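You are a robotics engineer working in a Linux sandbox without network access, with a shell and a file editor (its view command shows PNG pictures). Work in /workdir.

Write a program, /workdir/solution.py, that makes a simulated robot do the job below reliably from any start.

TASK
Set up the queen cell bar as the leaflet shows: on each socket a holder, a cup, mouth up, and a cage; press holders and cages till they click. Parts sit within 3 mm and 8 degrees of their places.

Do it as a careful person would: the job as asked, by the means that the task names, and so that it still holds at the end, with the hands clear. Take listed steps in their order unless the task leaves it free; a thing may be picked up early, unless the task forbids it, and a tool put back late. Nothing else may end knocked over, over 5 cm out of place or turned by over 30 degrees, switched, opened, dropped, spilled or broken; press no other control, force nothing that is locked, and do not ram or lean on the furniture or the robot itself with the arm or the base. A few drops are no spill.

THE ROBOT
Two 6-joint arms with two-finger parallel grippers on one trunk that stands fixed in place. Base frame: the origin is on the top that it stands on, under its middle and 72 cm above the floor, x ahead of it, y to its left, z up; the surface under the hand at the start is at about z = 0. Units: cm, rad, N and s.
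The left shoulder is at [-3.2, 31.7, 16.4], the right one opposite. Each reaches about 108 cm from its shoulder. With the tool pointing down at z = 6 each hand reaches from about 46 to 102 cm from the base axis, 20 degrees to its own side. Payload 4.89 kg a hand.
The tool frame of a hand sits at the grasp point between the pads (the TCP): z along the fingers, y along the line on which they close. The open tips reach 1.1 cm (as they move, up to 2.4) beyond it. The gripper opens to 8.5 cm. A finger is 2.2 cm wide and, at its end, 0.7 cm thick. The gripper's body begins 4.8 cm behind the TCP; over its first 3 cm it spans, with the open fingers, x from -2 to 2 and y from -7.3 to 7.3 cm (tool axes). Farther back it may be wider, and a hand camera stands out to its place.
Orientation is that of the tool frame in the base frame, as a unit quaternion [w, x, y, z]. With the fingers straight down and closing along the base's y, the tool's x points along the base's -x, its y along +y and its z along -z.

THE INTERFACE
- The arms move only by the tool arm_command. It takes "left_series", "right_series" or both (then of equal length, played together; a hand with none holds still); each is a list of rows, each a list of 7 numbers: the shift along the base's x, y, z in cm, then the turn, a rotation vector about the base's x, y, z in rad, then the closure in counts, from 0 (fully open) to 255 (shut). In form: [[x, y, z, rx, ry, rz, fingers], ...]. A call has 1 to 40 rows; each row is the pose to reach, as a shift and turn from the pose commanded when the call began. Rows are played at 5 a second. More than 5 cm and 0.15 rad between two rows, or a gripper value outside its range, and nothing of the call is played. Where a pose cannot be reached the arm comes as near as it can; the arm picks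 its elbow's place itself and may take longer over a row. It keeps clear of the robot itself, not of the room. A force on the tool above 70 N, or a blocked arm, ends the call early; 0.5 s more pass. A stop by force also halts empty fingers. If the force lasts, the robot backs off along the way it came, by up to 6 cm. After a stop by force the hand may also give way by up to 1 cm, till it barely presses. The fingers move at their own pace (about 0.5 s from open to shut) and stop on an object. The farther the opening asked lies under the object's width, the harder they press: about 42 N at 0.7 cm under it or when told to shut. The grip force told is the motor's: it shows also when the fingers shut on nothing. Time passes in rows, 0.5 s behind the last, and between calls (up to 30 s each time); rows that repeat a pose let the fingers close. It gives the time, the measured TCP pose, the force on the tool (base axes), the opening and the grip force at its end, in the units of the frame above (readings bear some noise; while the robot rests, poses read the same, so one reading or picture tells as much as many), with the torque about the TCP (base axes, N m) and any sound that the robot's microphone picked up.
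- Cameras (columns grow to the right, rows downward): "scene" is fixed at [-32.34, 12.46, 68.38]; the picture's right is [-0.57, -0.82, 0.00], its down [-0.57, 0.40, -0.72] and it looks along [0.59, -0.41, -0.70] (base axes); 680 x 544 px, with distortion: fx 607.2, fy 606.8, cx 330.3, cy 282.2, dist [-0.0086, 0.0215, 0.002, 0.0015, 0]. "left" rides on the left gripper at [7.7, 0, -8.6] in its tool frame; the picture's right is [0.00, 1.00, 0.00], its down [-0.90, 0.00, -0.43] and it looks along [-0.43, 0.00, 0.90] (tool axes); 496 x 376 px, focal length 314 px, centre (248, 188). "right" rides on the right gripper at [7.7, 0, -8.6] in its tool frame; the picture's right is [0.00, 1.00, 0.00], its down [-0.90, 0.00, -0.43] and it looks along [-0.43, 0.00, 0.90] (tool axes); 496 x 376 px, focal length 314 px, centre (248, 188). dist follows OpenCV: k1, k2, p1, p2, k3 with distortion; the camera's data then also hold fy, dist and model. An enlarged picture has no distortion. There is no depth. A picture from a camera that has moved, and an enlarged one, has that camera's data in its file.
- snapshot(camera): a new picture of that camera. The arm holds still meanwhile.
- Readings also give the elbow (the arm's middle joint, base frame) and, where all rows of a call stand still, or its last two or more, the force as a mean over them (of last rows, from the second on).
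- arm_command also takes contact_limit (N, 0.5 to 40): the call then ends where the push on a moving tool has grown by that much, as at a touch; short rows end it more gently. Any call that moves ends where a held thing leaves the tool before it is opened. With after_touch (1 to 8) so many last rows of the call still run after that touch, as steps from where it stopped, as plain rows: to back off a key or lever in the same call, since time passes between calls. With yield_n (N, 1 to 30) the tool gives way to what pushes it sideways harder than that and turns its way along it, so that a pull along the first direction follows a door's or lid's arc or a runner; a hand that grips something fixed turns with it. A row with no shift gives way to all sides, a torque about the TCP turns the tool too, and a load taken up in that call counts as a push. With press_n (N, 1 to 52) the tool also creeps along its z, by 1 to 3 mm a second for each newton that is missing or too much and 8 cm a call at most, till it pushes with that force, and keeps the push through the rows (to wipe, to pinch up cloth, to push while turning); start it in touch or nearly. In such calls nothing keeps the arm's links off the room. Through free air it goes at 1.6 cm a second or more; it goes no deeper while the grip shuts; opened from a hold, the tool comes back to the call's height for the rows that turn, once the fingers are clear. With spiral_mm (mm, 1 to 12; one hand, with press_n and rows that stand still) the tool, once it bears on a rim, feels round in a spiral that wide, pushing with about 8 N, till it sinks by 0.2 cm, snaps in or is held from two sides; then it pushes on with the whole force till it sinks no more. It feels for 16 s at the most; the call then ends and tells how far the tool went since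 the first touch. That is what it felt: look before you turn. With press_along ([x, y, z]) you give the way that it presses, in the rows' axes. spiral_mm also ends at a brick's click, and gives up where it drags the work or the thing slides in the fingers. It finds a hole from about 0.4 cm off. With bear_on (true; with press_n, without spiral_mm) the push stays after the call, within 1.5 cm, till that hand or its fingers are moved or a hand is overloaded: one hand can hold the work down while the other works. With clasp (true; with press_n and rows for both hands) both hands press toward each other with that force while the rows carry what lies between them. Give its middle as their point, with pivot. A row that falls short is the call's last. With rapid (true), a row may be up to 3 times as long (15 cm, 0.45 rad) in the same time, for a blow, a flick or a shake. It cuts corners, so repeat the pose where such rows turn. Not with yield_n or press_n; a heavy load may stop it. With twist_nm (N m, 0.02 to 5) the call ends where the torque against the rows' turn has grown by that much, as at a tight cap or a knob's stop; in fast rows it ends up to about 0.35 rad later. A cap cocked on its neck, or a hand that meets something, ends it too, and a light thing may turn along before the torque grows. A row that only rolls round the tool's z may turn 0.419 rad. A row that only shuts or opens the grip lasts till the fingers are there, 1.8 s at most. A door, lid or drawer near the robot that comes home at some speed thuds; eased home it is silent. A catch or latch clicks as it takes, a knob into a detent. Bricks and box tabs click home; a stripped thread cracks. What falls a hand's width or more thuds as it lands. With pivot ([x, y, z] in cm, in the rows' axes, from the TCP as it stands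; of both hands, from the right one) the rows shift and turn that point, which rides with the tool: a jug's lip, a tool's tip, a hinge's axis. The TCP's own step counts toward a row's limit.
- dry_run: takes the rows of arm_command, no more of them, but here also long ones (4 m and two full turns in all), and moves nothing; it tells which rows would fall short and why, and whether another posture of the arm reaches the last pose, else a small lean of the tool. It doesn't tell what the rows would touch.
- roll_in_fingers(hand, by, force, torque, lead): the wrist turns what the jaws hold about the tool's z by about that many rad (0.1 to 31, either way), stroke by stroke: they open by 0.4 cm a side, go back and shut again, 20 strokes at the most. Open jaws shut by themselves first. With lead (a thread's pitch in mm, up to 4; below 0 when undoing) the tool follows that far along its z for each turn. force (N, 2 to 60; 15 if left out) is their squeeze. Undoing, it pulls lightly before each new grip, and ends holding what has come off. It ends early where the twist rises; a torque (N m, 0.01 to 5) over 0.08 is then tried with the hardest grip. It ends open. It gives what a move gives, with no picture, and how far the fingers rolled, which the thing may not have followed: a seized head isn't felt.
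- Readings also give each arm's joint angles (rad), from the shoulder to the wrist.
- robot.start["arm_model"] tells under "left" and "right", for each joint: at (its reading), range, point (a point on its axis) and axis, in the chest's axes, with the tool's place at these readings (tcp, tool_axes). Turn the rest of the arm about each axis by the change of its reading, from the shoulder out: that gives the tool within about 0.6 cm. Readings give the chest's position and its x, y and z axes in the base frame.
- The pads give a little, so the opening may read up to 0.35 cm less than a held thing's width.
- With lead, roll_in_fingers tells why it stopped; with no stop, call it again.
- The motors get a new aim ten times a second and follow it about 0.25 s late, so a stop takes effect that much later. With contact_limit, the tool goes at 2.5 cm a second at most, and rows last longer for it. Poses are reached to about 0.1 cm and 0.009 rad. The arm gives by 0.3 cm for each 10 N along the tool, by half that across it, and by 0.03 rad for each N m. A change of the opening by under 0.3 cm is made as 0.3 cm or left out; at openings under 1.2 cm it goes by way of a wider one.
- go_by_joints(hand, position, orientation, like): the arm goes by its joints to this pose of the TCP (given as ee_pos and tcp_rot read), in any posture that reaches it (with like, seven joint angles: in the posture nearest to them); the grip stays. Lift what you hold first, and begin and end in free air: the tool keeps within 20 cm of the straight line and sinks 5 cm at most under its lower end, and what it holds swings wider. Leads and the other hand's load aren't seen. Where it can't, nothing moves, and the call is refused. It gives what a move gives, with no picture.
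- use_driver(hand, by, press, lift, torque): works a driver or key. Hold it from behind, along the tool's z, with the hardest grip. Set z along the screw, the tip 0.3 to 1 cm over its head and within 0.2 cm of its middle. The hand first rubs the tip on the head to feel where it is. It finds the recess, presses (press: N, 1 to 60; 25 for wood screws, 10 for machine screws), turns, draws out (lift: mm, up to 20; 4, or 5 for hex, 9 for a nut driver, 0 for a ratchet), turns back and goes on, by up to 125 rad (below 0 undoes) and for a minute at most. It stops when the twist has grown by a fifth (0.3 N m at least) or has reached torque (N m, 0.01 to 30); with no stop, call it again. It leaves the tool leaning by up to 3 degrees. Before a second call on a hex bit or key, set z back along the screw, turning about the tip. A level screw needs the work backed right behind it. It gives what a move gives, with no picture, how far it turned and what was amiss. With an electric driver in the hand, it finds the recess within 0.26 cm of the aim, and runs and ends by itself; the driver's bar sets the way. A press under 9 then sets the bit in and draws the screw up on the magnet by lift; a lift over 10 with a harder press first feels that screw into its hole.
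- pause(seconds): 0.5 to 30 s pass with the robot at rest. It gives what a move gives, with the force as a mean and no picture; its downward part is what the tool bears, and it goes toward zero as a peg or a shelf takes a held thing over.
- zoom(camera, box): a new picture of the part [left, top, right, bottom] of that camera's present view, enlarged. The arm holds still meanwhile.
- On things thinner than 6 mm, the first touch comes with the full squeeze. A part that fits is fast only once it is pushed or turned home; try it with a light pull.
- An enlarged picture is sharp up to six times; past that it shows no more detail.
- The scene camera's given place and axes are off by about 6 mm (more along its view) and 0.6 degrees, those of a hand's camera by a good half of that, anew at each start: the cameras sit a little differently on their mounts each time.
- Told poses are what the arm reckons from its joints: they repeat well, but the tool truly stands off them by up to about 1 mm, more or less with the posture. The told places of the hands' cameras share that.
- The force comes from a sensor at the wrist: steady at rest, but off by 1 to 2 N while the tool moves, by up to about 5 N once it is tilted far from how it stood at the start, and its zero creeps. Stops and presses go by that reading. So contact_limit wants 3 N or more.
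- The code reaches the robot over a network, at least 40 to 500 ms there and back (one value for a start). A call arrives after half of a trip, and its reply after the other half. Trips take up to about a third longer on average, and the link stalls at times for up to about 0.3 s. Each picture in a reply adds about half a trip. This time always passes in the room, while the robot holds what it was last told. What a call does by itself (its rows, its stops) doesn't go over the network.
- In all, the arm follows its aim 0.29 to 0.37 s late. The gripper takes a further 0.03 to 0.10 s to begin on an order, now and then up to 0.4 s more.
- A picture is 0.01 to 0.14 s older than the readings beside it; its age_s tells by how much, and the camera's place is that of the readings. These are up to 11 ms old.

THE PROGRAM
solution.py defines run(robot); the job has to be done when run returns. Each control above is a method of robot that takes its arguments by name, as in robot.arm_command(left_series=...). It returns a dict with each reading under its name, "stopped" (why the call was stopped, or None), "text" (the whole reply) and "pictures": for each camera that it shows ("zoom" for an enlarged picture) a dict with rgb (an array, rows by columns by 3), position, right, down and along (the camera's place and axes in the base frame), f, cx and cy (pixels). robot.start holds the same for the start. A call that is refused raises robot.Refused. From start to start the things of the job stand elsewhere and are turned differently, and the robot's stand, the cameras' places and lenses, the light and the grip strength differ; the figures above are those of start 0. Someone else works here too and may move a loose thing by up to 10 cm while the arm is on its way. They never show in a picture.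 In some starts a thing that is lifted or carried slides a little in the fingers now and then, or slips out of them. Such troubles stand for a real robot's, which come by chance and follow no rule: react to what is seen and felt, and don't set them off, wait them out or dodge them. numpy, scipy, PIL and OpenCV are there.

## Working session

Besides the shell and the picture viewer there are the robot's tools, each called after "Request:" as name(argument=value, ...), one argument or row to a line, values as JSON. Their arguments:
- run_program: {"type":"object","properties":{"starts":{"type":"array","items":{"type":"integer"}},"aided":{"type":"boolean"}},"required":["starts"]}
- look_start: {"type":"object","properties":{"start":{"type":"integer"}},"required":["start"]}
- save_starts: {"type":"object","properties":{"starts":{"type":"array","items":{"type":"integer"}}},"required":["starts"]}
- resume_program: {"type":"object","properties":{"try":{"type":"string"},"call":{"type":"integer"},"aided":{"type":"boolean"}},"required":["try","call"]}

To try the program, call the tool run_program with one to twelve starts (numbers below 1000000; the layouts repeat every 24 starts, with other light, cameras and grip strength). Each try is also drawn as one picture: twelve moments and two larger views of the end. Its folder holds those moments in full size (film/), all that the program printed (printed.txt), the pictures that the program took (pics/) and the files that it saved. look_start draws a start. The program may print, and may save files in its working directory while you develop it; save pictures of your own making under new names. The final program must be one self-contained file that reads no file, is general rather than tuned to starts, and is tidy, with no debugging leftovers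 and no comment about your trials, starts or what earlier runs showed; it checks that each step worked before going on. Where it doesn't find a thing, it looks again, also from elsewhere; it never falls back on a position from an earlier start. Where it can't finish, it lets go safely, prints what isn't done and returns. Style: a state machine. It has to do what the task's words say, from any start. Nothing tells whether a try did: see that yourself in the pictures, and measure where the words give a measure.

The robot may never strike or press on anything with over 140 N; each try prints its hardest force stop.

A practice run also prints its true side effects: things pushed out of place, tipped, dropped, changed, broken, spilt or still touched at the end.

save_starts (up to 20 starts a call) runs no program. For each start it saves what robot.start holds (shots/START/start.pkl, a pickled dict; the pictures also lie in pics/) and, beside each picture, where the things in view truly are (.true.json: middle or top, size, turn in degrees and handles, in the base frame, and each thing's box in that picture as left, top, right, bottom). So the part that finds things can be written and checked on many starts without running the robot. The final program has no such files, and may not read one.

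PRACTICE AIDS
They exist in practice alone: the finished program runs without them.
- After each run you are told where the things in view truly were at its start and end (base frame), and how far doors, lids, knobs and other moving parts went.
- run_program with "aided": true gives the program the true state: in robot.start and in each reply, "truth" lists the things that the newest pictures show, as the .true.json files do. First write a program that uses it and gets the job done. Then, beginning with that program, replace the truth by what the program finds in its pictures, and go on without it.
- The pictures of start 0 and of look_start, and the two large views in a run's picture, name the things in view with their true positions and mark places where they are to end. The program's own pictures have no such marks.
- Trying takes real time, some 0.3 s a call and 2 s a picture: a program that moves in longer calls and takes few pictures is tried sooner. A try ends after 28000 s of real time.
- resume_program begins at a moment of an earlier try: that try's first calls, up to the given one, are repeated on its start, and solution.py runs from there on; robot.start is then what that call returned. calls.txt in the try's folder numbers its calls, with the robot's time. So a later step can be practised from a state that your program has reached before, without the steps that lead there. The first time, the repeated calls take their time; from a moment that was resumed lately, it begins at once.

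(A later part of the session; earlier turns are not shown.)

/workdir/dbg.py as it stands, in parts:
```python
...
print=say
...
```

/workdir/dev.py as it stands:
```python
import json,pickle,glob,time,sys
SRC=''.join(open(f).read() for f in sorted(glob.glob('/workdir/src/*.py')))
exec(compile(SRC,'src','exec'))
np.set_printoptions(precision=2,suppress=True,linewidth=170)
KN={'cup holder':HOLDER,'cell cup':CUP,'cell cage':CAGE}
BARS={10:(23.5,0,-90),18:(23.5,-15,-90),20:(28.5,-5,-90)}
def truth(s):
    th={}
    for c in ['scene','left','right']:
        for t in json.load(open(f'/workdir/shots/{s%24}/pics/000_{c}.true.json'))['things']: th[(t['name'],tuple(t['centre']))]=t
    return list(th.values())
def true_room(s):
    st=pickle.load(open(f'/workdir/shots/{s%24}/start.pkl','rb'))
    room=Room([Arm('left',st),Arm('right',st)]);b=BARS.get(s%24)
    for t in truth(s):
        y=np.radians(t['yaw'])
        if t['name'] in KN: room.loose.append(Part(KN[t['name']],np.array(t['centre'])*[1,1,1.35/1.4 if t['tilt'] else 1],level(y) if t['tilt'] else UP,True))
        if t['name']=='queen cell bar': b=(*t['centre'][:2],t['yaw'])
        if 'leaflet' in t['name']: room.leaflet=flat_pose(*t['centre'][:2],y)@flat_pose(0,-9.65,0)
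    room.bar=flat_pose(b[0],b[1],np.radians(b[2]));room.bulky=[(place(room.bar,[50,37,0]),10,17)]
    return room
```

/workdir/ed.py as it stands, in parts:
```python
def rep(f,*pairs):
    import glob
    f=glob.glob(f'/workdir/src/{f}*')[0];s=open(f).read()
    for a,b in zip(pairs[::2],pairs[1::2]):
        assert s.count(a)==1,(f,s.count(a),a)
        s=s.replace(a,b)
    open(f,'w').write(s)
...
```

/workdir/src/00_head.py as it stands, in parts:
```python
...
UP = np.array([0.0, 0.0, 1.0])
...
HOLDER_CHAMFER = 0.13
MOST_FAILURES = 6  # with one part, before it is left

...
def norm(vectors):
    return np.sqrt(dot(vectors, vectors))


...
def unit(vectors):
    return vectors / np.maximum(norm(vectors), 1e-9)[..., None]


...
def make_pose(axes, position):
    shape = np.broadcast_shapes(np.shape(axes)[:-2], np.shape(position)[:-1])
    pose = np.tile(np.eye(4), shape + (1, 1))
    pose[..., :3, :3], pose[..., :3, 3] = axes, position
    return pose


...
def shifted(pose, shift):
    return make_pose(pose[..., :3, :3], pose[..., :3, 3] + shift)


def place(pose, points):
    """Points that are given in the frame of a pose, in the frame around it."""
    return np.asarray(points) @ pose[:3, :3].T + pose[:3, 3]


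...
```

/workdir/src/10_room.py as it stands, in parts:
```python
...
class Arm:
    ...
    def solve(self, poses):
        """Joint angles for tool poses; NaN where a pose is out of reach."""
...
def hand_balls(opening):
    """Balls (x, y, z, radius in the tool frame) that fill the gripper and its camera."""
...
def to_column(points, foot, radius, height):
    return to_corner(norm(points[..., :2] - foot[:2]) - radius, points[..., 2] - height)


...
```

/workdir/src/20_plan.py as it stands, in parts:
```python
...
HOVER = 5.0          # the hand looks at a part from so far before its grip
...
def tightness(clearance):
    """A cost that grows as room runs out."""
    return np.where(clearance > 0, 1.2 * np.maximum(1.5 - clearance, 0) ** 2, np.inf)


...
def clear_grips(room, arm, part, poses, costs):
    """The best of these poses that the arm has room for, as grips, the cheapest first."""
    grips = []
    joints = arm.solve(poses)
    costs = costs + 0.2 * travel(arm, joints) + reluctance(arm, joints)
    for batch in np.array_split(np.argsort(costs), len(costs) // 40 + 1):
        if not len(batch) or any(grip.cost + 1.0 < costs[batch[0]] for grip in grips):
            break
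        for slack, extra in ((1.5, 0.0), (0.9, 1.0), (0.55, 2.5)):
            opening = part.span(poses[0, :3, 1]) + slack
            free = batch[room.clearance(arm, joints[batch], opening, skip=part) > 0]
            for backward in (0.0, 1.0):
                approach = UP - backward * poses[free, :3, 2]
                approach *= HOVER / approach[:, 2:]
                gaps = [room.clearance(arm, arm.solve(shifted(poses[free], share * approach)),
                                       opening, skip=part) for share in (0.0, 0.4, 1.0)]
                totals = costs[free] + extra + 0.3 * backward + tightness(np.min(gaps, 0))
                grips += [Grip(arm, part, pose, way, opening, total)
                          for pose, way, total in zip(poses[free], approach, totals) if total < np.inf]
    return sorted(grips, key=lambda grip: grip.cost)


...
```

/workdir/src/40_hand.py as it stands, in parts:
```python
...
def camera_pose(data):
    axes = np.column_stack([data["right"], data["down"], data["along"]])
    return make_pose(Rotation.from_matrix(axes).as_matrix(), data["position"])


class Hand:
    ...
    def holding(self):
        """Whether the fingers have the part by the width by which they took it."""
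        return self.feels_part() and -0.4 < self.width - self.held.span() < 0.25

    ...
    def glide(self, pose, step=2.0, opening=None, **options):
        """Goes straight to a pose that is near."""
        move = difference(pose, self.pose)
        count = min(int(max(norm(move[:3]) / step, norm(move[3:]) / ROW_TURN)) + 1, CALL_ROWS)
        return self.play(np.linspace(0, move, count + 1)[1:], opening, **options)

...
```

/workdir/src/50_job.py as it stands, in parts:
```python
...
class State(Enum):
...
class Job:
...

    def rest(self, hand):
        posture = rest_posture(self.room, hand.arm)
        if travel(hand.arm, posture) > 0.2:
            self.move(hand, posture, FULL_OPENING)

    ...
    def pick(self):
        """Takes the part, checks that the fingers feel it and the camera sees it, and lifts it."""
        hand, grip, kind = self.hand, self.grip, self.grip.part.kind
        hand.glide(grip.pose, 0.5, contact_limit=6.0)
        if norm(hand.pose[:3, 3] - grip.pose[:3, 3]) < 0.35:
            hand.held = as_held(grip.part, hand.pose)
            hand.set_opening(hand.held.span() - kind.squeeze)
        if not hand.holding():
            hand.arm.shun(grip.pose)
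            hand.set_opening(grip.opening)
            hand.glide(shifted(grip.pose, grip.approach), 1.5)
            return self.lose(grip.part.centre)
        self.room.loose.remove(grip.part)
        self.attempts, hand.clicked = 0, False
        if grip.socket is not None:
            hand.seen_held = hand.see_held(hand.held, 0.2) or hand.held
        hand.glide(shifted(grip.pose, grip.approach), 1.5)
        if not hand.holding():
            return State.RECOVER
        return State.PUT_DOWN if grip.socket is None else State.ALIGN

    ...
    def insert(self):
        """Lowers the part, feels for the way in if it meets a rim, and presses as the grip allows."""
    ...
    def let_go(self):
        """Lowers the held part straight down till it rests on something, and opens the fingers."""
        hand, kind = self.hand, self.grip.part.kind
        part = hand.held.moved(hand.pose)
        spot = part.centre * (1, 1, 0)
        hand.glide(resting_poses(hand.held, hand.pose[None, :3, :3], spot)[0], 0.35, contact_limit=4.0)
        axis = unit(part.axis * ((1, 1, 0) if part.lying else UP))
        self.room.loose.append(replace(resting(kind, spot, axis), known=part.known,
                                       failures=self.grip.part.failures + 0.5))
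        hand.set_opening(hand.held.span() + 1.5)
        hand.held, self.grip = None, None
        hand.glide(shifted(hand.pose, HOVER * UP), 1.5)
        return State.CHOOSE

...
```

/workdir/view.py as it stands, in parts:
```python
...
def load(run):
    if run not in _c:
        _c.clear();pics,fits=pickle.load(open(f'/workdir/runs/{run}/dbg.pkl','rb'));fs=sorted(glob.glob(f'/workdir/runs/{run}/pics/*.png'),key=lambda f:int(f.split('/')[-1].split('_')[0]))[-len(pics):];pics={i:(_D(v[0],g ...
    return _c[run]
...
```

```bash
cd /workdir; cat > ex/sc.py <<'E'
import sys;sys.path.insert(0,'/workdir')
from dev import *
for run,s,pics,hand in (('023_start84',84,[524,538,554],'right'),('023_start95',95,[509],'left'),('023_start95',95,[521],'right')):
    P,F=pickle.load(open(f'runs/{run}/dbg.pkl','rb'))
    room=true_room(s);arm=[a for a in room.arms if a.name==hand][0]
    st=pickle.load(open(f'/workdir/shots/{s%24}/start.pkl','rb'))
    print(run,'base',room.arms[1].base)
    ax=np.array(st['pictures'][hand]['position'])
    turn=Rotation.from_quat(np.roll(st[hand+'_tcp_rot'],-1));p0=make_pose(turn.as_matrix(),st[hand+'_ee_pos'])
    mount=np.linalg.inv(p0)@camera_pose(st['pictures'][hand])
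    for n in pics:
        pose=camera_pose(P[n][0])@np.linalg.inv(mount)
        print(n,pose[:3,3],'x',pose[:3,0],'z',pose[:3,2],arm.solve(pose))
        for dz in (0,-1,-2,-3,-4,-5):
            q=shifted(pose,[0,0,dz]);b=hand_balls(8.12);pts=place(q,b[:,:3]);base=room.arms[1].base
            g1=to_column(pts,base,7.3,6.8)-b[:,3];g2=to_column(pts,base,6.3,23)-b[:,3]
            r=norm(pts[:,:2]-base[:2])-b[:,3]
            print('   dz',dz,'low col %.2f'%g1.min(),b[g1.argmin()],pts[g1.argmin()],'high col %.2f'%g2.min(),b[g2.argmin()],pts[g2.argmin()])
E
export OMP_NUM_THREADS=1; python3 ex/sc.py
```

```text
023_start84 base [  6.   -42.    16.41]
524 [ 14.49 -35.42   7.31] x [-0.53 -0.35  0.77] z [-0.64 -0.43 -0.64] [ 0.14 -0.19  2.56  1.54  1.91 -0.29]
   dz 0 low col 2.65 [ 0.75 -4.41  0.87  0.35] [ 15.99 -39.72   7.35] high col 3.60 [ 0.75 -4.41  0.87  0.35] [ 15.99 -39.72   7.35]
   dz -1 low col 2.60 [ 0.75 -4.41  0.87  0.35] [ 15.99 -39.72   6.35] high col 3.60 [ 0.75 -4.41  0.87  0.35] [ 15.99 -39.72   6.35]
   dz -2 low col 2.60 [ 0.75 -4.41  0.87  0.35] [ 15.99 -39.72   5.35] high col 3.60 [ 0.75 -4.41  0.87  0.35] [ 15.99 -39.72   5.35]
   dz -3 low col 2.60 [ 0.75 -4.41  0.87  0.35] [ 15.99 -39.72   4.35] high col 3.60 [ 0.75 -4.41  0.87  0.35] [ 15.99 -39.72   4.35]
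   dz -4 low col 2.60 [ 0.75 -4.41  0.87  0.35] [ 15.99 -39.72   3.35] high col 3.60 [ 0.75 -4.41  0.87  0.35] [ 15.99 -39.72   3.35]
   dz -5 low col 2.60 [ 0.75 -4.41  0.87  0.35] [ 15.99 -39.72   2.35] high col 3.60 [ 0.75 -4.41  0.87  0.35] [ 15.99 -39.72   2.35]
538 [ 14.22 -35.55   7.14] x [-0.52 -0.36  0.77] z [-0.64 -0.43 -0.63] [ 0.14 -0.19  2.57  1.54  1.91 -0.3 ]
   dz 0 low col 2.33 [ 0.75 -4.41  0.87  0.35] [ 15.72 -39.85   7.15] high col 3.31 [ 0.75 -4.41  0.87  0.35] [ 15.72 -39.85   7.15]
   dz -1 low col 2.31 [ 0.75 -4.41  0.87  0.35] [ 15.72 -39.85   6.15] high col 3.31 [ 0.75 -4.41  0.87  0.35] [ 15.72 -39.85   6.15]
   dz -2 low col 2.31 [ 0.75 -4.41  0.87  0.35] [ 15.72 -39.85   5.15] high col 3.31 [ 0.75 -4.41  0.87  0.35] [ 15.72 -39.85   5.15]
   dz -3 low col 2.31 [ 0.75 -4.41  0.87  0.35] [ 15.72 -39.85   4.15] high col 3.31 [ 0.75 -4.41  0.87  0.35] [ 15.72 -39.85   4.15]
   dz -4 low col 2.31 [ 0.75 -4.41  0.87  0.35] [ 15.72 -39.85   3.15] high col 3.31 [ 0.75 -4.41  0.87  0.35] [ 15.72 -39.85   3.15]
   dz -5 low col 2.31 [ 0.75 -4.41  0.87  0.35] [ 15.72 -39.85   2.15] high col 3.31 [ 0.75 -4.41  0.87  0.35] [ 15.72 -39.85   2.15]
554 [ 16.1  -34.4    7.15] x [-0.52 -0.36  0.77] z [-0.64 -0.43 -0.63] [ 0.17 -0.12  2.51  1.55  1.89 -0.28]
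   dz 0 low col 4.45 [ 0.75 -4.41  0.87  0.35] [ 17.62 -38.69   7.17] high col 5.43 [ 0.75 -4.41  0.87  0.35] [ 17.62 -38.69   7.17]
   dz -1 low col 4.43 [ 0.75 -4.41  0.87  0.35] [ 17.62 -38.69   6.17] high col 5.43 [ 0.75 -4.41  0.87  0.35] [ 17.62 -38.69   6.17]
   dz -2 low col 4.43 [ 0.75 -4.41  0.87  0.35] [ 17.62 -38.69   5.17] high col 5.43 [ 0.75 -4.41  0.87  0.35] [ 17.62 -38.69   5.17]
   dz -3 low col 4.43 [ 0.75 -4.41  0.87  0.35] [ 17.62 -38.69   4.17] high col 5.43 [ 0.75 -4.41  0.87  0.35] [ 17.62 -38.69   4.17]
   dz -4 low col 4.43 [ 0.75 -4.41  0.87  0.35] [ 17.62 -38.69   3.17] high col 5.43 [ 0.75 -4.41  0.87  0.35] [ 17.62 -38.69   3.17]
   dz -5 low col 4.43 [ 0.75 -4.41  0.87  0.35] [ 17.62 -38.69   2.17] high col 5.43 [ 0.75 -4.41  0.87  0.35] [ 17.62 -38.69   2.17]
023_start95 base [  6.01 -42.    16.39]
509 [ 12.61 -34.43   7.86] x [-0.51 -0.36  0.78] z [-0.64 -0.44 -0.63] [1.05 0.74 1.55 2.39 0.68 1.71]
   dz 0 low col 1.51 [ 0.75 -4.41  0.87  0.35] [ 14.19 -38.7    7.87] high col 2.17 [ 0.75 -4.41  0.87  0.35] [ 14.19 -38.7    7.87]
   dz -1 low col 1.18 [ 0.75 -4.41  0.87  0.35] [ 14.19 -38.7    6.87] high col 2.17 [ 0.75 -4.41  0.87  0.35] [ 14.19 -38.7    6.87]
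   dz -2 low col 1.17 [ 0.75 -4.41  0.87  0.35] [ 14.19 -38.7    5.87] high col 2.17 [ 0.75 -4.41  0.87  0.35] [ 14.19 -38.7    5.87]
   dz -3 low col 1.17 [ 0.75 -4.41  0.87  0.35] [ 14.19 -38.7    4.87] high col 2.17 [ 0.75 -4.41  0.87  0.35] [ 14.19 -38.7    4.87]
   dz -4 low col 1.17 [ 0.75 -4.41  0.87  0.35] [ 14.19 -38.7    3.87] high col 2.17 [ 0.75 -4.41  0.87  0.35] [ 14.19 -38.7    3.87]
   dz -5 low col 1.17 [ 0.75 -4.41  0.87  0.35] [ 14.19 -38.7    2.87] high col 2.17 [ 0.75 -4.41  0.87  0.35] [ 14.19 -38.7    2.87]
023_start95 base [  6.01 -42.    16.39]
521 [ 15.05 -32.87   7.13] x [-0.51 -0.36  0.78] z [-0.64 -0.44 -0.63] [ 0.24 -0.11  2.5   1.53  1.85 -0.24]
   dz 0 low col 4.00 [ 0.75 -4.41  0.87  0.35] [ 16.59 -37.16   7.14] high col 4.99 [ 0.75 -4.41  0.87  0.35] [ 16.59 -37.16   7.14]
   dz -1 low col 3.99 [ 0.75 -4.41  0.87  0.35] [ 16.59 -37.16   6.14] high col 4.99 [ 0.75 -4.41  0.87  0.35] [ 16.59 -37.16   6.14]
   dz -2 low col 3.99 [ 0.75 -4.41  0.87  0.35] [ 16.59 -37.16   5.14] high col 4.99 [ 0.75 -4.41  0.87  0.35] [ 16.59 -37.16   5.14]
   dz -3 low col 3.99 [ 0.75 -4.41  0.87  0.35] [ 16.59 -37.16   4.14] high col 4.99 [ 0.75 -4.41  0.87  0.35] [ 16.59 -37.16   4.14]
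   dz -4 low col 3.99 [ 0.75 -4.41  0.87  0.35] [ 16.59 -37.16   3.14] high col 4.99 [ 0.75 -4.41  0.87  0.35] [ 16.59 -37.16   3.14]
   dz -5 low col 3.99 [ 0.75 -4.41  0.87  0.35] [ 16.59 -37.16   2.14] high col 4.99 [ 0.75 -4.41  0.87  0.35] [ 16.59 -37.16   2.14]
```

```bash
cd /workdir; cat ed.py; python3 - <<'E'
from ed import *
rep('00','MOST_FAILURES = 6  # with one part, before it is left','MOST_FAILURES = 10  # with one part, before it is left')
rep('20','''                totals = costs[free] + extra + 0.3 * backward + tightness(np.min(gaps, 0))
''','''                totals = (costs[free] + extra + 0.3 * backward + tightness(np.min(gaps, 0))
                          + (1.01 - room.care) * np.maximum(5.0 - gaps[2], 0))
''')
rep('50','''    def rest(self, hand):''','''    def withdraw(self, pose):
        """Rises to a near pose; if the robot balks at one of its bases, first draws away from that."""
        hand = self.hand
        hand.glide(pose, 1.5)
        away = min(((pose[:3, 3] - arm.base) * (1, 1, 0) for arm in self.room.arms), key=norm)
        if hand.pose[2, 3] < pose[2, 3] - 1.0 and norm(away) < 18.0:
            hand.glide(shifted(hand.pose, 3.0 * unit(away)), 0.5, contact_limit=6.0)
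            hand.glide(shifted(pose, 3.0 * unit(away)), 1.5)

    def rest(self, hand):''',
'''            hand.glide(shifted(grip.pose, grip.approach), 1.5)
            return self.lose''','''            self.withdraw(shifted(grip.pose, grip.approach))
            return self.lose''',
'''        hand.glide(shifted(grip.pose, grip.approach), 1.5)
        if not hand.holding():''','''        self.withdraw(shifted(grip.pose, grip.approach))
        if not hand.holding():''',
'''        hand.glide(shifted(hand.pose, HOVER * UP), 1.5)
        return State.CHOOSE''','''        self.withdraw(shifted(hand.pose, HOVER * UP))
        return State.CHOOSE''')
E
cat src/30_vision.py
```

```text
def rep(f,*pairs):
    import glob
    f=glob.glob(f'/workdir/src/{f}*')[0];s=open(f).read()
    for a,b in zip(pairs[::2],pairs[1::2]):
        assert s.count(a)==1,(f,s.count(a),a)
        s=s.replace(a,b)
    open(f,'w').write(s)
def redef(f,name,new):
    """replace a def (by name) with new text"""
    import glob,ast
    f=glob.glob(f'/workdir/src/{f}*')[0];s=open(f).read();L=s.split('\n')
    n=[x for x in ast.walk(ast.parse(s)) if isinstance(x,(ast.FunctionDef,ast.ClassDef)) and x.name==name];assert len(n)==1,name
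    L[n[0].lineno-1:n[0].end_lineno]=new.strip('\n').split('\n');open(f,'w').write('\n'.join(L))
def add(f,new):
    import glob
    open(glob.glob(f'/workdir/src/{f}*')[0],'a').write(new)


# -------------------------------------------------------------------- pictures

class Picture:
    """A hand camera's picture; pose is the camera's (x right, y down, z along)."""

    def __init__(self, data, pose, screens=(), bench_colour=0.0):
        self.rgb = cv2.GaussianBlur(data["rgb"].astype(np.float32), (0, 0), 0.7)
        self.focal, self.centre = data["f"], np.array([data["cx"], data["cy"]]) - 0.5
        self.size = np.array(self.rgb.shape[1::-1])
        self.pose, self.eye = pose, pose[:3, 3]
        self.screens = np.reshape(screens, (-1, 4))  # balls that hide what is behind them
        self.bench_colour = bench_colour
        red, green, blue = np.moveaxis(np.log(self.rgb + 10), -1, 0)
        self.colour = np.float32(np.stack([red - green, green - blue, green], -1) - bench_colour)

    def pixels(self, points):
        seen = local(self.pose, points)
        return self.centre + self.focal * seen[..., :2] / np.maximum(seen[..., 2:], 0.1)

    def scale(self, point):
        """Pixels to a cm at this point."""
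        return self.focal / max(local(self.pose, point)[2], 1.0)

    def at_height(self, pixels, height):
        rays = (pixels - self.centre) / self.focal @ self.pose[:3, :2].T + self.pose[:3, 2]
        return self.eye + rays * (height - self.eye[2]) / np.minimum(rays[..., 2:], -0.05)

    def shows(self, points, margin=0.05):
        pixels = self.pixels(points)
        free = to_capsule(self.screens[:, :3], self.eye, points, self.screens[:, 3]) > margin
        return ((pixels > 3) & (pixels < self.size - 4)).all(-1) & free.all(-1)

    def read(self, image, points):
        return sample(image, self.pixels(points))

    def cover(self, *bodies):
        """The pixels that convex bodies with these corners cover."""
        mask = np.zeros(self.rgb.shape[:2], np.uint8)
        for corners in bodies:
            if (local(self.pose, corners)[:, 2] > 1.0).any():
                pixels = np.clip(self.pixels(corners), -2e4, 2e4)
                cv2.fillConvexPoly(mask, cv2.convexHull(np.round(pixels).astype(np.int32)), 1)
        return mask > 0

    def balance(self, bench):
        """Takes the colour of these pixels for the bench's, if there are enough of them."""
        offset = np.median(self.colour[bench], 0) if bench.mean() > 0.05 else 0.0
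        self.colour -= offset
        self.bench_colour = self.bench_colour + offset
        return self.bench_colour

    def pale(self):
        redness, _, brightness = np.moveaxis(self.colour, -1, 0)
        return (redness < -0.05) & (brightness > 0.0)

    def coloured_like(self, kind):
        """The pixels that have the colour of this kind of part."""
        redness, yellowness, brightness = np.moveaxis(self.colour, -1, 0)
        if kind is CAGE:
            return (yellowness > np.maximum(0.27 - 0.5 * brightness, 0.1)) & (redness < 0.1)
        if kind is CUP:
            return (redness + 0.1 * brightness > 0.1) & (yellowness > 0.1)
        green, step = self.rgb[..., 1], int(0.4 * self.focal / self.eye[2]) + 1
        around = cv2.resize(cv2.medianBlur(np.uint8(green[::step, ::step]), 17), green.shape[::-1])
        return (redness < -0.05) & (redness > -0.35) & (yellowness < 0.05) & (green > 1.1 * around)

    def relief(self, part):
        """The image in which a part's outline stands out; a cage's holes are filled in."""
        if part.kind is not CAGE:
            return self.rgb
        size = 2 * int(0.3 * self.scale(part.centre)) + 3
        yellow = np.clip(self.rgb @ np.float32([-0.6, 2.0, -1.6]), 0, None)
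        disc = cv2.getStructuringElement(cv2.MORPH_ELLIPSE, (size, size))
        return cv2.morphologyEx(yellow, cv2.MORPH_CLOSE, disc)[..., None]


def sample(image, pixels):
    places = np.float32(pixels).reshape(len(np.atleast_2d(pixels)), -1, 2)
    values = cv2.remap(np.float32(image), places, None, cv2.INTER_LINEAR, borderMode=cv2.BORDER_REPLICATE)
    return values.reshape(pixels.shape[:-1] + image.shape[2:])


# ------------------------------------------------------------ fitting outlines

def dashes(points):
    """A line through points, as pairs of points."""
    return np.stack([points[:-1], points[1:]], 1)


def straight(start, end, count):
    return dashes(np.linspace(start, end, count + 1))


def projected(picture, outline):
    """Middles and normals of an outline's dashes in a picture."""
    ends = picture.pixels(outline)
    return ends.mean(1), unit((ends[:, 1] - ends[:, 0])[:, ::-1] * (1, -1))


def best_shift(image, middles, normals, reach, blur):
    """The shift, of at most reach pixels, that lays most dashes on edges, and their share."""
    step = max(blur / 1.2, 1.0)
    offsets = step * np.arange(-int(reach / step) - 1, int(reach / step) + 2)
    shifts = grid(offsets, offsets)
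    smooth = cv2.GaussianBlur(image, (0, 0), blur).reshape(image.shape)
    ahead, behind = (sample(smooth, (middles + side * blur * normals)[:, None] + shifts) for side in (1, -1))
    contrast = norm(ahead - behind)
    scores = (contrast / (contrast + 15.0)).mean(0) * (1 - 0.08 * (norm(shifts) / offsets[-1]) ** 2)
    return shifts[scores.argmax()], scores.max()


def nearest_edges(image, middles, normals, reach):
    """How far along its normal each dash is from an edge, and that edge's contrast."""
    offsets = np.arange(-reach - 1.5, reach + 1.6, 0.5)
    sideways = np.multiply.outer(normals[:, ::-1] * (1, -1), [-1.5, 0.0, 1.5]).swapaxes(1, 2)
    pixels = (middles[:, None] + sideways)[:, :, None] + offsets[:, None] * normals[:, None, None]
    profile = sample(image, pixels).mean(1)
    slope, offsets = norm(profile[:, 2:] - profile[:, :-2]), offsets[2:-2]
    before, here, after = slope[:, :-2], slope[:, 1:-1], slope[:, 2:]
    merit = np.sqrt(here) * ((here >= before) & (here > after)) * np.exp(-(offsets / reach) ** 2)
    best = np.arange(len(middles)), merit.argmax(1)
    between = (after - before)[best] / np.maximum(2 * here - before - after, 1e-6)[best]
    return offsets[best[1]] + 0.25 * np.clip(between, -1, 1), here[best] * (merit[best] > 0)


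def fit_pose(views, outline, guess, spread, slack):
    """Moves a pose until its outline lies on the edges in the views (picture, image).

    outline(pose, picture) gives the dashes in the pose's own frame, spread how far each of
    its three shifts and turns may be off, slack how far to search. Gives the pose and the
    share of the outline that was found.
    """
    spread, values, found = np.array(spread), np.zeros(6), 0.0

    def pose_at(values):
        return guess @ small_pose(values * spread)

    def misses(values):
        pose = pose_at(values)
        return np.concatenate([dot(picture.pixels(place(pose, points)) - aims, normals)
                               for picture, points, aims, normals in matches] + [0.5 * values] * 6)

    for reach in (None, 7.0, 5.0, 3.0, 3.0, 2.0):
        pose, matches, shown = pose_at(values), [], 0
        for picture, image in views:
            lines = outline(pose, picture)
            lines = lines[picture.shows(place(pose, lines.mean(1)))]
            if len(lines) < 12:
                continue
            points, scale = lines.mean(1), picture.scale(place(pose, lines.mean((0, 1))))
            middles, normals = projected(picture, place(pose, lines))
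            shown += len(lines)
            if reach is None:
                shift, _ = best_shift(image, middles, normals, slack * scale, 1.2 + 0.02 * scale)
                matches += [(picture, points, middles + shift, way) for way in np.eye(2)]
            else:
                offsets, contrast = nearest_edges(image, middles, normals, reach)
                aims, sharp = middles + offsets[:, None] * normals, contrast > 2.5
                matches.append((picture, points[sharp], aims[sharp], normals[sharp]))
        if not shown:
            return guess, 0.0
        result = least_squares(misses, values, loss="cauchy", f_scale=(reach or 200.0) / 3, max_nfev=12)
        values, found = result.x, (abs(result.fun[:-36]) < 1.3).sum() / shown
    return pose_at(values), found


def pad_outline(_pose, _picture):
    """Edges of the fully opened fingers' pads, in the tool frame."""
    lines = np.vstack([
        straight((1.1, 4.935, -2.4), (1.1, 4.935, 0.6), 10), straight((1.1, 4.425, -2.4), (1.1, 4.425, 0.6), 10),
        straight((-1.1, 4.275, -2.1), (-1.1, 4.275, 0.5), 10), straight((-0.6, 4.275, 1.14), (0.6, 4.275, 1.14), 8),
        straight((1.1, 4.5, -2.615), (1.1, 4.87, -2.615), 6), straight((0.98, 4.38, 0.96), (0.98, 4.82, 0.96), 6)])
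    return np.vstack([lines, lines * (1, -1, 1)])


def bar_outline(pose, picture):
    """Edges of the pale wood that shows between the sockets' plates."""
    eye, lines = local(pose, picture.eye), []
    for side in (-1, 1):
        for x in np.add(SOCKETS, side * PLATE_HALF_LENGTH):
            z = BAR_TOP if (eye[0] - x) * side > 0 else PLATE_TOP
            lines.append(straight((x, -1.1, z), (x, 1.1, z), 6))
        for x in np.add(SOCKETS[1:], SOCKETS[:-1]) / 2:
            lines.append(straight((x - 1.2, 0, BAR_TOP), (x + 1.2, 0, BAR_TOP), 7) + (0, side * BAR_HALF_WIDTH, 0))
    return np.vstack(lines)


def leaflet_face(across, up):
    """Points of the leaflet's sloping face, in its frame."""
    across, up = grid(across, up).T
    return np.column_stack([across, up * np.cos(LEAFLET_SLOPE), up * np.sin(LEAFLET_SLOPE)])


def leaflet_outline(_pose, _picture):
    corners = leaflet_face([-LEAFLET_HALF_WIDTH, LEAFLET_HALF_WIDTH], [0.0, 22.0])
    return np.vstack([straight(corners[a], corners[b], 16) for a, b in ((0, 1), (0, 2), (2, 3))])


def tube_outline(part, eye):
    """What the eye sees of a part's rims and flanks."""
    kind, sight = part.kind, eye - part.centre
    height = sight @ part.axis + kind.length / 2
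    flank = np.arccos(min(kind.radius / max(norm(np.cross(sight, part.axis)), 1e-6), 1.0))
    lines = []
    for end, facing in ((0.0, height < 0), (kind.length, height > kind.length)):
        first, last = (flank, 2 * np.pi + (-flank if kind is CAGE else flank)) if facing else (-flank, flank)
        angles = np.linspace(first, last, int(5 * (last - first)) + 1)
        edge = (kind.bevel, kind.radius) if unit(sight) @ part.axis > 0.7 else (0.0, kind.radius - kind.bevel / 2)
        lines.append(dashes(part.ring(*((end, kind.radius) if end else edge), angles, sight)))
        if facing and end and part.known and kind is not CAGE:
            lines.append(dashes(part.ring(end - HOLDER_CHAMFER * (kind is HOLDER), kind.bore, angles, sight)))
    count = int(10 * norm(np.cross(unit(sight), part.axis)))
    for angle in (-flank, flank):
        for low, high in ((0.1, 1.0), (5.6, 6.4)) if kind is CAGE else ((0.1, kind.length - 0.1),):
            lines.append(straight(*part.ring(np.array([low, high]), kind.radius - 0.015, angle, sight), count))
    return np.vstack(lines)


def fit_part(picture, part, axes, spread, slack):
    """The part as the picture shows it, moved along and about these axes, and the share found."""
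    guess = make_pose(axes, part.centre)
    own = part.moved(np.linalg.inv(guess))
    pose, found = fit_pose([(picture, picture.relief(part))],
                           lambda pose, _: tube_outline(own, local(pose, picture.eye)), guess, spread, slack)
    return own.moved(pose), found


# -------------------------------------------------------------- finding things

def best_fit(fits):
    return max(fits, key=lambda fit: fit[1], default=(None, 0.0))


def find_pads(pictures, tool):
    """Where the tool seems to be in pictures of its open fingers, and the share found."""
    views = [(picture, picture.rgb) for picture in pictures]
    sight = unit(tool[:3, 3] - pictures[0].eye)
    spread = (0.5, 0.5, 0.5, 0.008, 0.008, 0.008)
    pose, _ = best_fit(fit_pose(views, pad_outline, shifted(tool, depth * sight), spread, 1.1)
                       for depth in np.linspace(-0.9, 0.9, 7))
    return fit_pose(views, pad_outline, make_pose(tool[:3, :3], pose[:3, 3]), spread, 0.05)


def find_bar(picture):
    """The pose at which the bar's pattern of pale and dark patches fits best, and how well."""
    pitch, middle = 0.4, picture.at_height(picture.centre, BAR_TOP)
    across, along = np.meshgrid(pitch * np.arange(-7, 8), pitch * np.arange(-42, 43))
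    wood = (abs(across) < BAR_HALF_WIDTH) & (abs(along) < 15.0)
    pattern = np.float32(wood & (abs(along[..., None] - SOCKETS).min(-1) > PLATE_HALF_LENGTH))
    steps = pitch * np.arange(-150, 151)
    plane = grid(steps, steps, [BAR_TOP]).reshape(len(steps), -1, 3)
    best = None, 0.0
    for yaw in np.radians(np.arange(-180, 0, 3)):
        points = place(flat_pose(*middle[:2], yaw), plane)
        match = cv2.matchTemplate(picture.read(picture.rgb[..., 1], points), pattern, cv2.TM_CCOEFF_NORMED)
        points = points[42:-42, 7:-7]
        for end in (-12.0, 12.0):
            pixels = picture.pixels(points + end * level(yaw))
            match[((pixels < 0) | (pixels > picture.size)).any(-1)] = 0
        if match.max() > best[1]:
            best = flat_pose(*points.reshape(-1, 3)[match.argmax(), :2], yaw), match.max()
    return best


def find_leaflet(pictures, bar):
    """The leaflet's pose, from its pale face and the bench around it, or None."""
    width = LEAFLET_HALF_WIDTH
    inside = leaflet_face(np.linspace(1.2 - width, width - 1.2, 9), [1.2, 8.0, 16.0])
    outside = np.vstack([grid(np.linspace(-width, width, 12), [-1.5], [0]),
                         leaflet_face([-width - 1.5, width + 1.5], [0.0, 2.0, 4.0, 6.0])])
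    poses = np.array([bar @ flat_pose(*values) for values in grid(
        np.arange(-36, 37, 1.5), np.arange(8, 42, 1.5), np.radians(np.arange(-40, 41, 4)))])
    points = np.vstack([inside, outside]) @ poses[:, :3, :3].swapaxes(1, 2) + poses[:, None, :3, 3]
    scores = 0.0
    for picture in pictures:
        votes = np.where(picture.pale(), 1.0, -1.0) * (picture.colour[..., 2] > -1.0)
        scores += picture.read(np.pad(votes[1:-1, 1:-1], 1), points) @ np.r_[[1] * len(inside), [-1] * len(outside)]
    pose, found = fit_pose([(picture, picture.rgb) for picture in pictures], leaflet_outline,
                           poses[scores.argmax()], (2, 2, 0, 0, 0, 0.1), 1.0)
    return pose if found > 0.4 else None


def find_skeps(pictures, bar):
    """Columns (foot, radius, height) around the large straw-coloured things on the bench."""
    along, across = np.arange(-70, 71, 1.5), np.arange(-40, WALL_BEHIND_BAR, 1.5)
    points = place(bar, grid(along, across, [8.0])).reshape(len(along), -1, 3)
    votes = 0
    for picture in pictures:
        size = int(7.0 * picture.focal / picture.eye[2]) | 1
        redness, yellowness, brightness = np.moveaxis(cv2.blur(picture.colour, (5, 5)), -1, 0)
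        straw = np.uint8((yellowness + 0.7 * np.minimum(brightness, 0) > 0.2) & (redness < 0.2))
        straw = cv2.morphologyEx(straw, cv2.MORPH_OPEN, cv2.getStructuringElement(cv2.MORPH_ELLIPSE, (size, size)),
                                 borderType=cv2.BORDER_CONSTANT, borderValue=0)
        votes += picture.shows(points) * np.where(picture.read(straw, points) > 0.5, 1.0, -0.9)
    count, labels = cv2.connectedComponents(np.uint8(votes > 0))
    circles = [cv2.minEnclosingCircle(np.float32(points[labels == label][:, :2])) for label in range(1, count)]
    return [(np.array(foot), 0.85 * radius, 1.5 * radius) for foot, radius in circles if radius > 5.5]


def resting(kind, spot, axis):
    """A part that stands or lies on the spot."""
    return Part(kind, spot + UP * (kind.length / 2 if abs(axis[2]) > 0.7 else kind.radius), axis)


def colour_share(picture, part):
    """How much of the place where the part should show has its colour."""
    inside = picture.cover(part.hull())
    return picture.coloured_like(part.kind)[inside].sum() / max(inside.sum(), 1)


def stands_out(picture, part):
    """The share of a part's silhouette along which it differs from what is around it."""
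    ways, middle = level(circle(48))[:, :2], picture.pixels(part.centre)
    extents = ((picture.pixels(part.hull()) - middle) @ ways.T).max(0)
    edge = middle + ways * (extents / np.maximum(ways @ ways.T, 1e-6)).min(1)[:, None]
    step = 0.1 * picture.scale(part.centre) * ways
    change = sample(picture.colour, edge + step) - sample(picture.colour, edge - step)
    shown = picture.shows(picture.at_height(edge, part.centre[2]))
    return (norm(change * (2.0, 1.5, 1.0)) > 0.15)[shown].sum() / max(shown.sum(), 30)


def fit_level(picture, part, slack):
    """Measures a part that stands or lies on a level surface."""
    ends = (1, -1) if part.kind is CUP and not part.known and part.lying else (1,)
    guesses = [replace(part, axis=end * swing(part.axis, np.cross(UP, part.axis), turn))
               for turn in ((0.0, -0.06, 0.06) if part.lying else (0.0,)) for end in ends]
    spread = (1, 1, 0, 0, 0, 0.3 * part.lying)
    return best_fit(fit_part(picture, guess, np.eye(3), spread, slack) for guess in guesses)


def fit_lodged(picture, part, slack):
    """Measures a part at any height and slope, starting anew from around the best fit."""
    chance, best, guess = np.random.default_rng(0), (part, 0.0), part
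    for _ in range(12):
        best = best_fit([best, fit_part(picture, guess, np.eye(3), (1, 1, 1, 0.3, 0.3, 0.3), slack)])
        centre, axis = best[0].centre, best[0].axis
        guess = replace(part, centre=centre + chance.normal(0, 0.9) * unit(picture.eye - centre),
                        axis=unit(axis + chance.normal(0, 0.3 / part.kind.length, 3)))
    seen, found = best
    return seen, found * (found > 0.82 and picture.shows(seen.hull()).mean() > 0.75)


def fit_resting(picture, part, slack):
    """Measures a part that rests on something, and rates how well it is seen."""
    seen, found = (fit_lodged if part.lodged else fit_level)(picture, part, slack)
    seen = replace(seen, axis=seen.axis * np.sign(seen.axis @ part.axis))
    if part.kind is CAGE:
        return seen, found * (colour_share(picture, seen) > 0.33)
    distinct = stands_out(picture, seen) * (colour_share(picture, seen) > 0.3)
    return seen, found * (distinct > 0.75) + 0.12 * (distinct > 0.95)


def fit_held(picture, part, jaws, slack):
    """Measures a part between jaws that close along this line; it may have slid or swung in them."""
    axes = np.column_stack([np.cross(jaws, part.axis), jaws, part.axis])
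    across = unit(np.cross(jaws, picture.eye - part.centre))
    fits = [fit_part(picture, replace(part, centre=part.centre + slide * across), axes,
                     (0.4, 0.05, 0.4, 0, 0, 0), 0.12) for slide in np.arange(-slack, slack + 0.1, 0.2)]
    slid = max(fits, key=lambda fit: fit[1] - 0.15 * norm(fit[0].centre - part.centre))
    swung = fit_part(picture, slid[0], axes, (0.4, 0.05, 0.4, 0, 0.05, 0), 0.12)
    return swung if swung[1] > slid[1] + 0.2 else slid


def fit_seated(picture, part):
    """Measures a part on its socket, where it may be too high or askew."""
    upright = fit_part(picture, part, np.eye(3), (0.02, 0.02, 0.6, 0.02, 0.02, 0), 0.7)
    if upright[1] > 0.8:
        return upright
    fits = [upright]
    for axis in [unit(UP + 0.27 * side) for side in level(circle(8))]:
        guess = replace(part, centre=part.along(0.3) + part.kind.length / 2 * axis, axis=axis)
        seen, found = fit_part(picture, guess, np.eye(3), (0.05, 0.05, 0.3, 0.1, 0.1, 0), 0.5)
        fits.append((seen, found - 0.15))
    return best_fit(fits)


def rough_fits(picture, kind, point, floor, axes):
    """Parts with these axes on the floor, in about the direction of the point; the likeliest first."""
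    image, size = picture.relief(Part(kind, point, UP)), kind.length * picture.scale(point)
    pixel, scored = picture.pixels(point), []
    for axis in axes:
        height = resting(kind, floor * UP, axis).centre[2]
        outline = tube_outline(Part(kind, picture.at_height(pixel, height), axis), picture.eye)
        shift, score = best_shift(image, *projected(picture, outline), 0.45 * size, 1.0 + 0.02 * size)
        scored.append((score + 0.3 * (axis is UP), Part(kind, picture.at_height(pixel + shift, height), axis)))
    return [part for _, part in sorted(scored, key=lambda each: -each[0])]


def find_resting(picture, kind, point, room):
    """The part that stands or lies in the direction of the point, and how well it is seen."""
    fits = []
    for floor in room.floors(point, 4.0):
        guesses = [guess for guess in rough_fits(picture, kind, point, floor, [UP, *level(circle(15) / 2)])
                   if floor in room.floors(guess.centre, 0.8)]
        for guess in guesses[:4]:
            part, found = fit_resting(picture, guess, 0.1)
            if floor in room.floors(part.centre) and (kind is CAGE or stands_out(picture, part) > 0.93):
                fits.append((part, found - 0.05 * (part.lying != (kind is CAGE))))
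    return best_fit(fits)


def find_lodged(picture, kind, point, room):
    """The same for a part that leans on the bar or its cradle."""
    yaws, slopes = grid(circle(16), [0.2, 0.6, 1.1]).T
    guesses = [replace(guess, lodged=True) for floor in room.floors(point, 4.0) - {0.0}
               for guess in rough_fits(picture, kind, point, floor, swing(level(yaws), UP, slopes))[:2]]
    fits = [fit_resting(picture, guess, 0.1) for guess in guesses if colour_share(picture, guess) > 0.3]
    return best_fit(fit for fit in fits if kind is CAGE or stands_out(picture, fit[0]) > 0.93)


def likely_pixels(picture, room, kind, also_on_bar):
    """The pixels that may show a loose part of this kind that isn't known yet."""
    known = [part for part in room.mounted_parts() + room.loose if part.kind in (kind, CAGE)]
    mask = picture.coloured_like(kind) & ~picture.cover(*(part.hull(0.6) for part in known))
    bar = picture.cover(*room.bar_corners(0.3))
    if kind is CAGE:
        pixels = np.argwhere(mask)[:, ::-1]
        mask[mask] = room.on_bench(picture.at_height(pixels, 0.0), BENCH_BORDER)
    if kind is CAGE or not (mask & bar).any():
        return mask
    glow = picture.colour.sum(-1)
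    brighter = glow > np.median(glow[bar & mask if kind is CUP else bar]) + 0.4 * (kind is CUP)
    on_bar = np.uint8(mask & brighter & also_on_bar)
    return mask & ~bar | (cv2.morphologyEx(on_bar, cv2.MORPH_OPEN, np.ones((2, 2))) > 0)


def largest_patch(picture, mask, kind):
    """The middle and the pixels of the largest patch that may be such a part, or None."""
    scale = picture.focal / picture.eye[2]
    size = int(0.6 * scale) | 1
    closed = cv2.morphologyEx(np.uint8(mask), cv2.MORPH_CLOSE, np.ones((size, size), np.uint8))
    _, labels, stats, middles = cv2.connectedComponentsWithStats(closed)
    for label in 1 + np.argsort(-stats[1:, cv2.CC_STAT_AREA]):
        point = picture.at_height(middles[label], 1.4)
        area = stats[label, cv2.CC_STAT_AREA] / picture.scale(point) ** 2 / (2 * kind.radius * kind.length)
        if 0.15 < area < 5.0:
            return point, labels == label
    return None


def open_bench(picture, room):
    """The pixels in which nothing large hides the bench."""
    width, height = picture.size // 4
    points = picture.at_height(4 * grid(range(height), range(width))[:, ::-1] + 1.5, 1.4)
    free = picture.shows(points, 0.3) & room.on_bench(points) & (unit(picture.eye - points)[:, 2] > 0.6)
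    free[free] = room.in_sight(picture.eye, points[free])
    return cv2.resize(np.uint8(free).reshape(height, width), picture.size, interpolation=cv2.INTER_NEAREST) > 0


def has_wide_bore(picture, holder):
    """Whether a holder's near end takes a cup, or has the narrower bore for a peg; None if unsure."""
    radii = np.arange(0.52, 0.66, 0.005)
    angles = np.add.outer([-np.pi / 2, np.pi / 2], np.linspace(-0.3, 0.3, 13))
    rims = holder.ring(HOLDER.length - HOLDER_CHAMFER, radii[:, None, None, None], angles,
                       picture.eye - holder.centre)
    slopes = abs(np.gradient(picture.read(picture.colour[..., 2], rims).mean(2), axis=0))
    bores = radii[slopes.argmax(0)]
    if bores.max() < 0.578 and slopes.max(0).min() > 0.016:
        return False
    return True if bores.min() > 0.583 else None


def is_hollow(picture, part):
    """Whether the near end of a cup or a cage is hollow rather than flat; None if unsure."""
    def shades(radii, angles):
        return np.log(picture.read(picture.rgb[..., 0], part.ring(kind.length, radii, angles)) + 10)

    kind = part.kind
    radii, angles = grid(kind.bore * np.linspace(0.2, 0.75 if kind is CUP else 1.0, 8), circle(36)).T
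    face = shades(radii[:, None], angles)
    slopes = np.column_stack([radii * np.cos(angles), radii * np.sin(angles), np.ones_like(radii)])
    roughness = np.std(face - slopes @ np.linalg.lstsq(slopes, face, rcond=None)[0])
    if kind is CAGE:
        return None if 0.032 < roughness < 0.048 else roughness > 0.04
    rim = np.median(shades(kind.bore + 0.035, circle(36)) - shades(kind.bore - 0.065, circle(36)))
    if rim > 0.1 and roughness > 0.015:
        return True
    return False if rim < 0.05 and roughness < 0.02 else None


def with_ends_told(picture, part):
    """The part with its axis toward its top, if the picture shows which end is near."""
    kind = part.kind
    turned = replace(part, axis=part.axis * np.sign((picture.eye - part.centre) @ part.axis))
    if (unit(picture.eye - turned.along(kind.length)) @ turned.axis < 0.4
            or not picture.shows(turned.ring(kind.length, kind.bore, circle(12))).all()):
        return part
    answer = has_wide_bore(picture, turned) if kind is HOLDER else is_hollow(picture, turned)
    if answer is None:
        return part
    is_top = answer != (kind is CAGE)
    return replace(turned, axis=turned.axis if is_top else -turned.axis, known=True)
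```

```bash
cd /workdir; python3 - <<'E'
from ed import *
rep('20','(1.01 - room.care) * np.maximum(5.0 - gaps[2], 0))','(1 - room.care) * np.clip(5.0 - gaps[2], 0, 5))')
E
awk 'length>110 {print FILENAME": "FNR": "length}' src/*.py; awk 'length>100' src/*.py | wc -l; python3 -m pyflakes --version 2>&1 | head -1; python3 -m black --version 2>&1 | head -1
```

```text
src/20_plan.py: 218: 114
src/20_plan.py: 294: 115
src/30_vision.py: 172: 113
src/30_vision.py: 173: 116
src/30_vision.py: 174: 115
src/30_vision.py: 186: 115
src/30_vision.py: 210: 114
src/30_vision.py: 217: 111
src/30_vision.py: 279: 116
src/30_vision.py: 294: 115
src/30_vision.py: 298: 111
src/30_vision.py: 387: 111
src/30_vision.py: 449: 111
src/40_hand.py: 87: 112
src/40_hand.py: 141: 113
src/50_job.py: 372: 128
74
python3.13: No module named pyflakes
python3.13: No module named black
```

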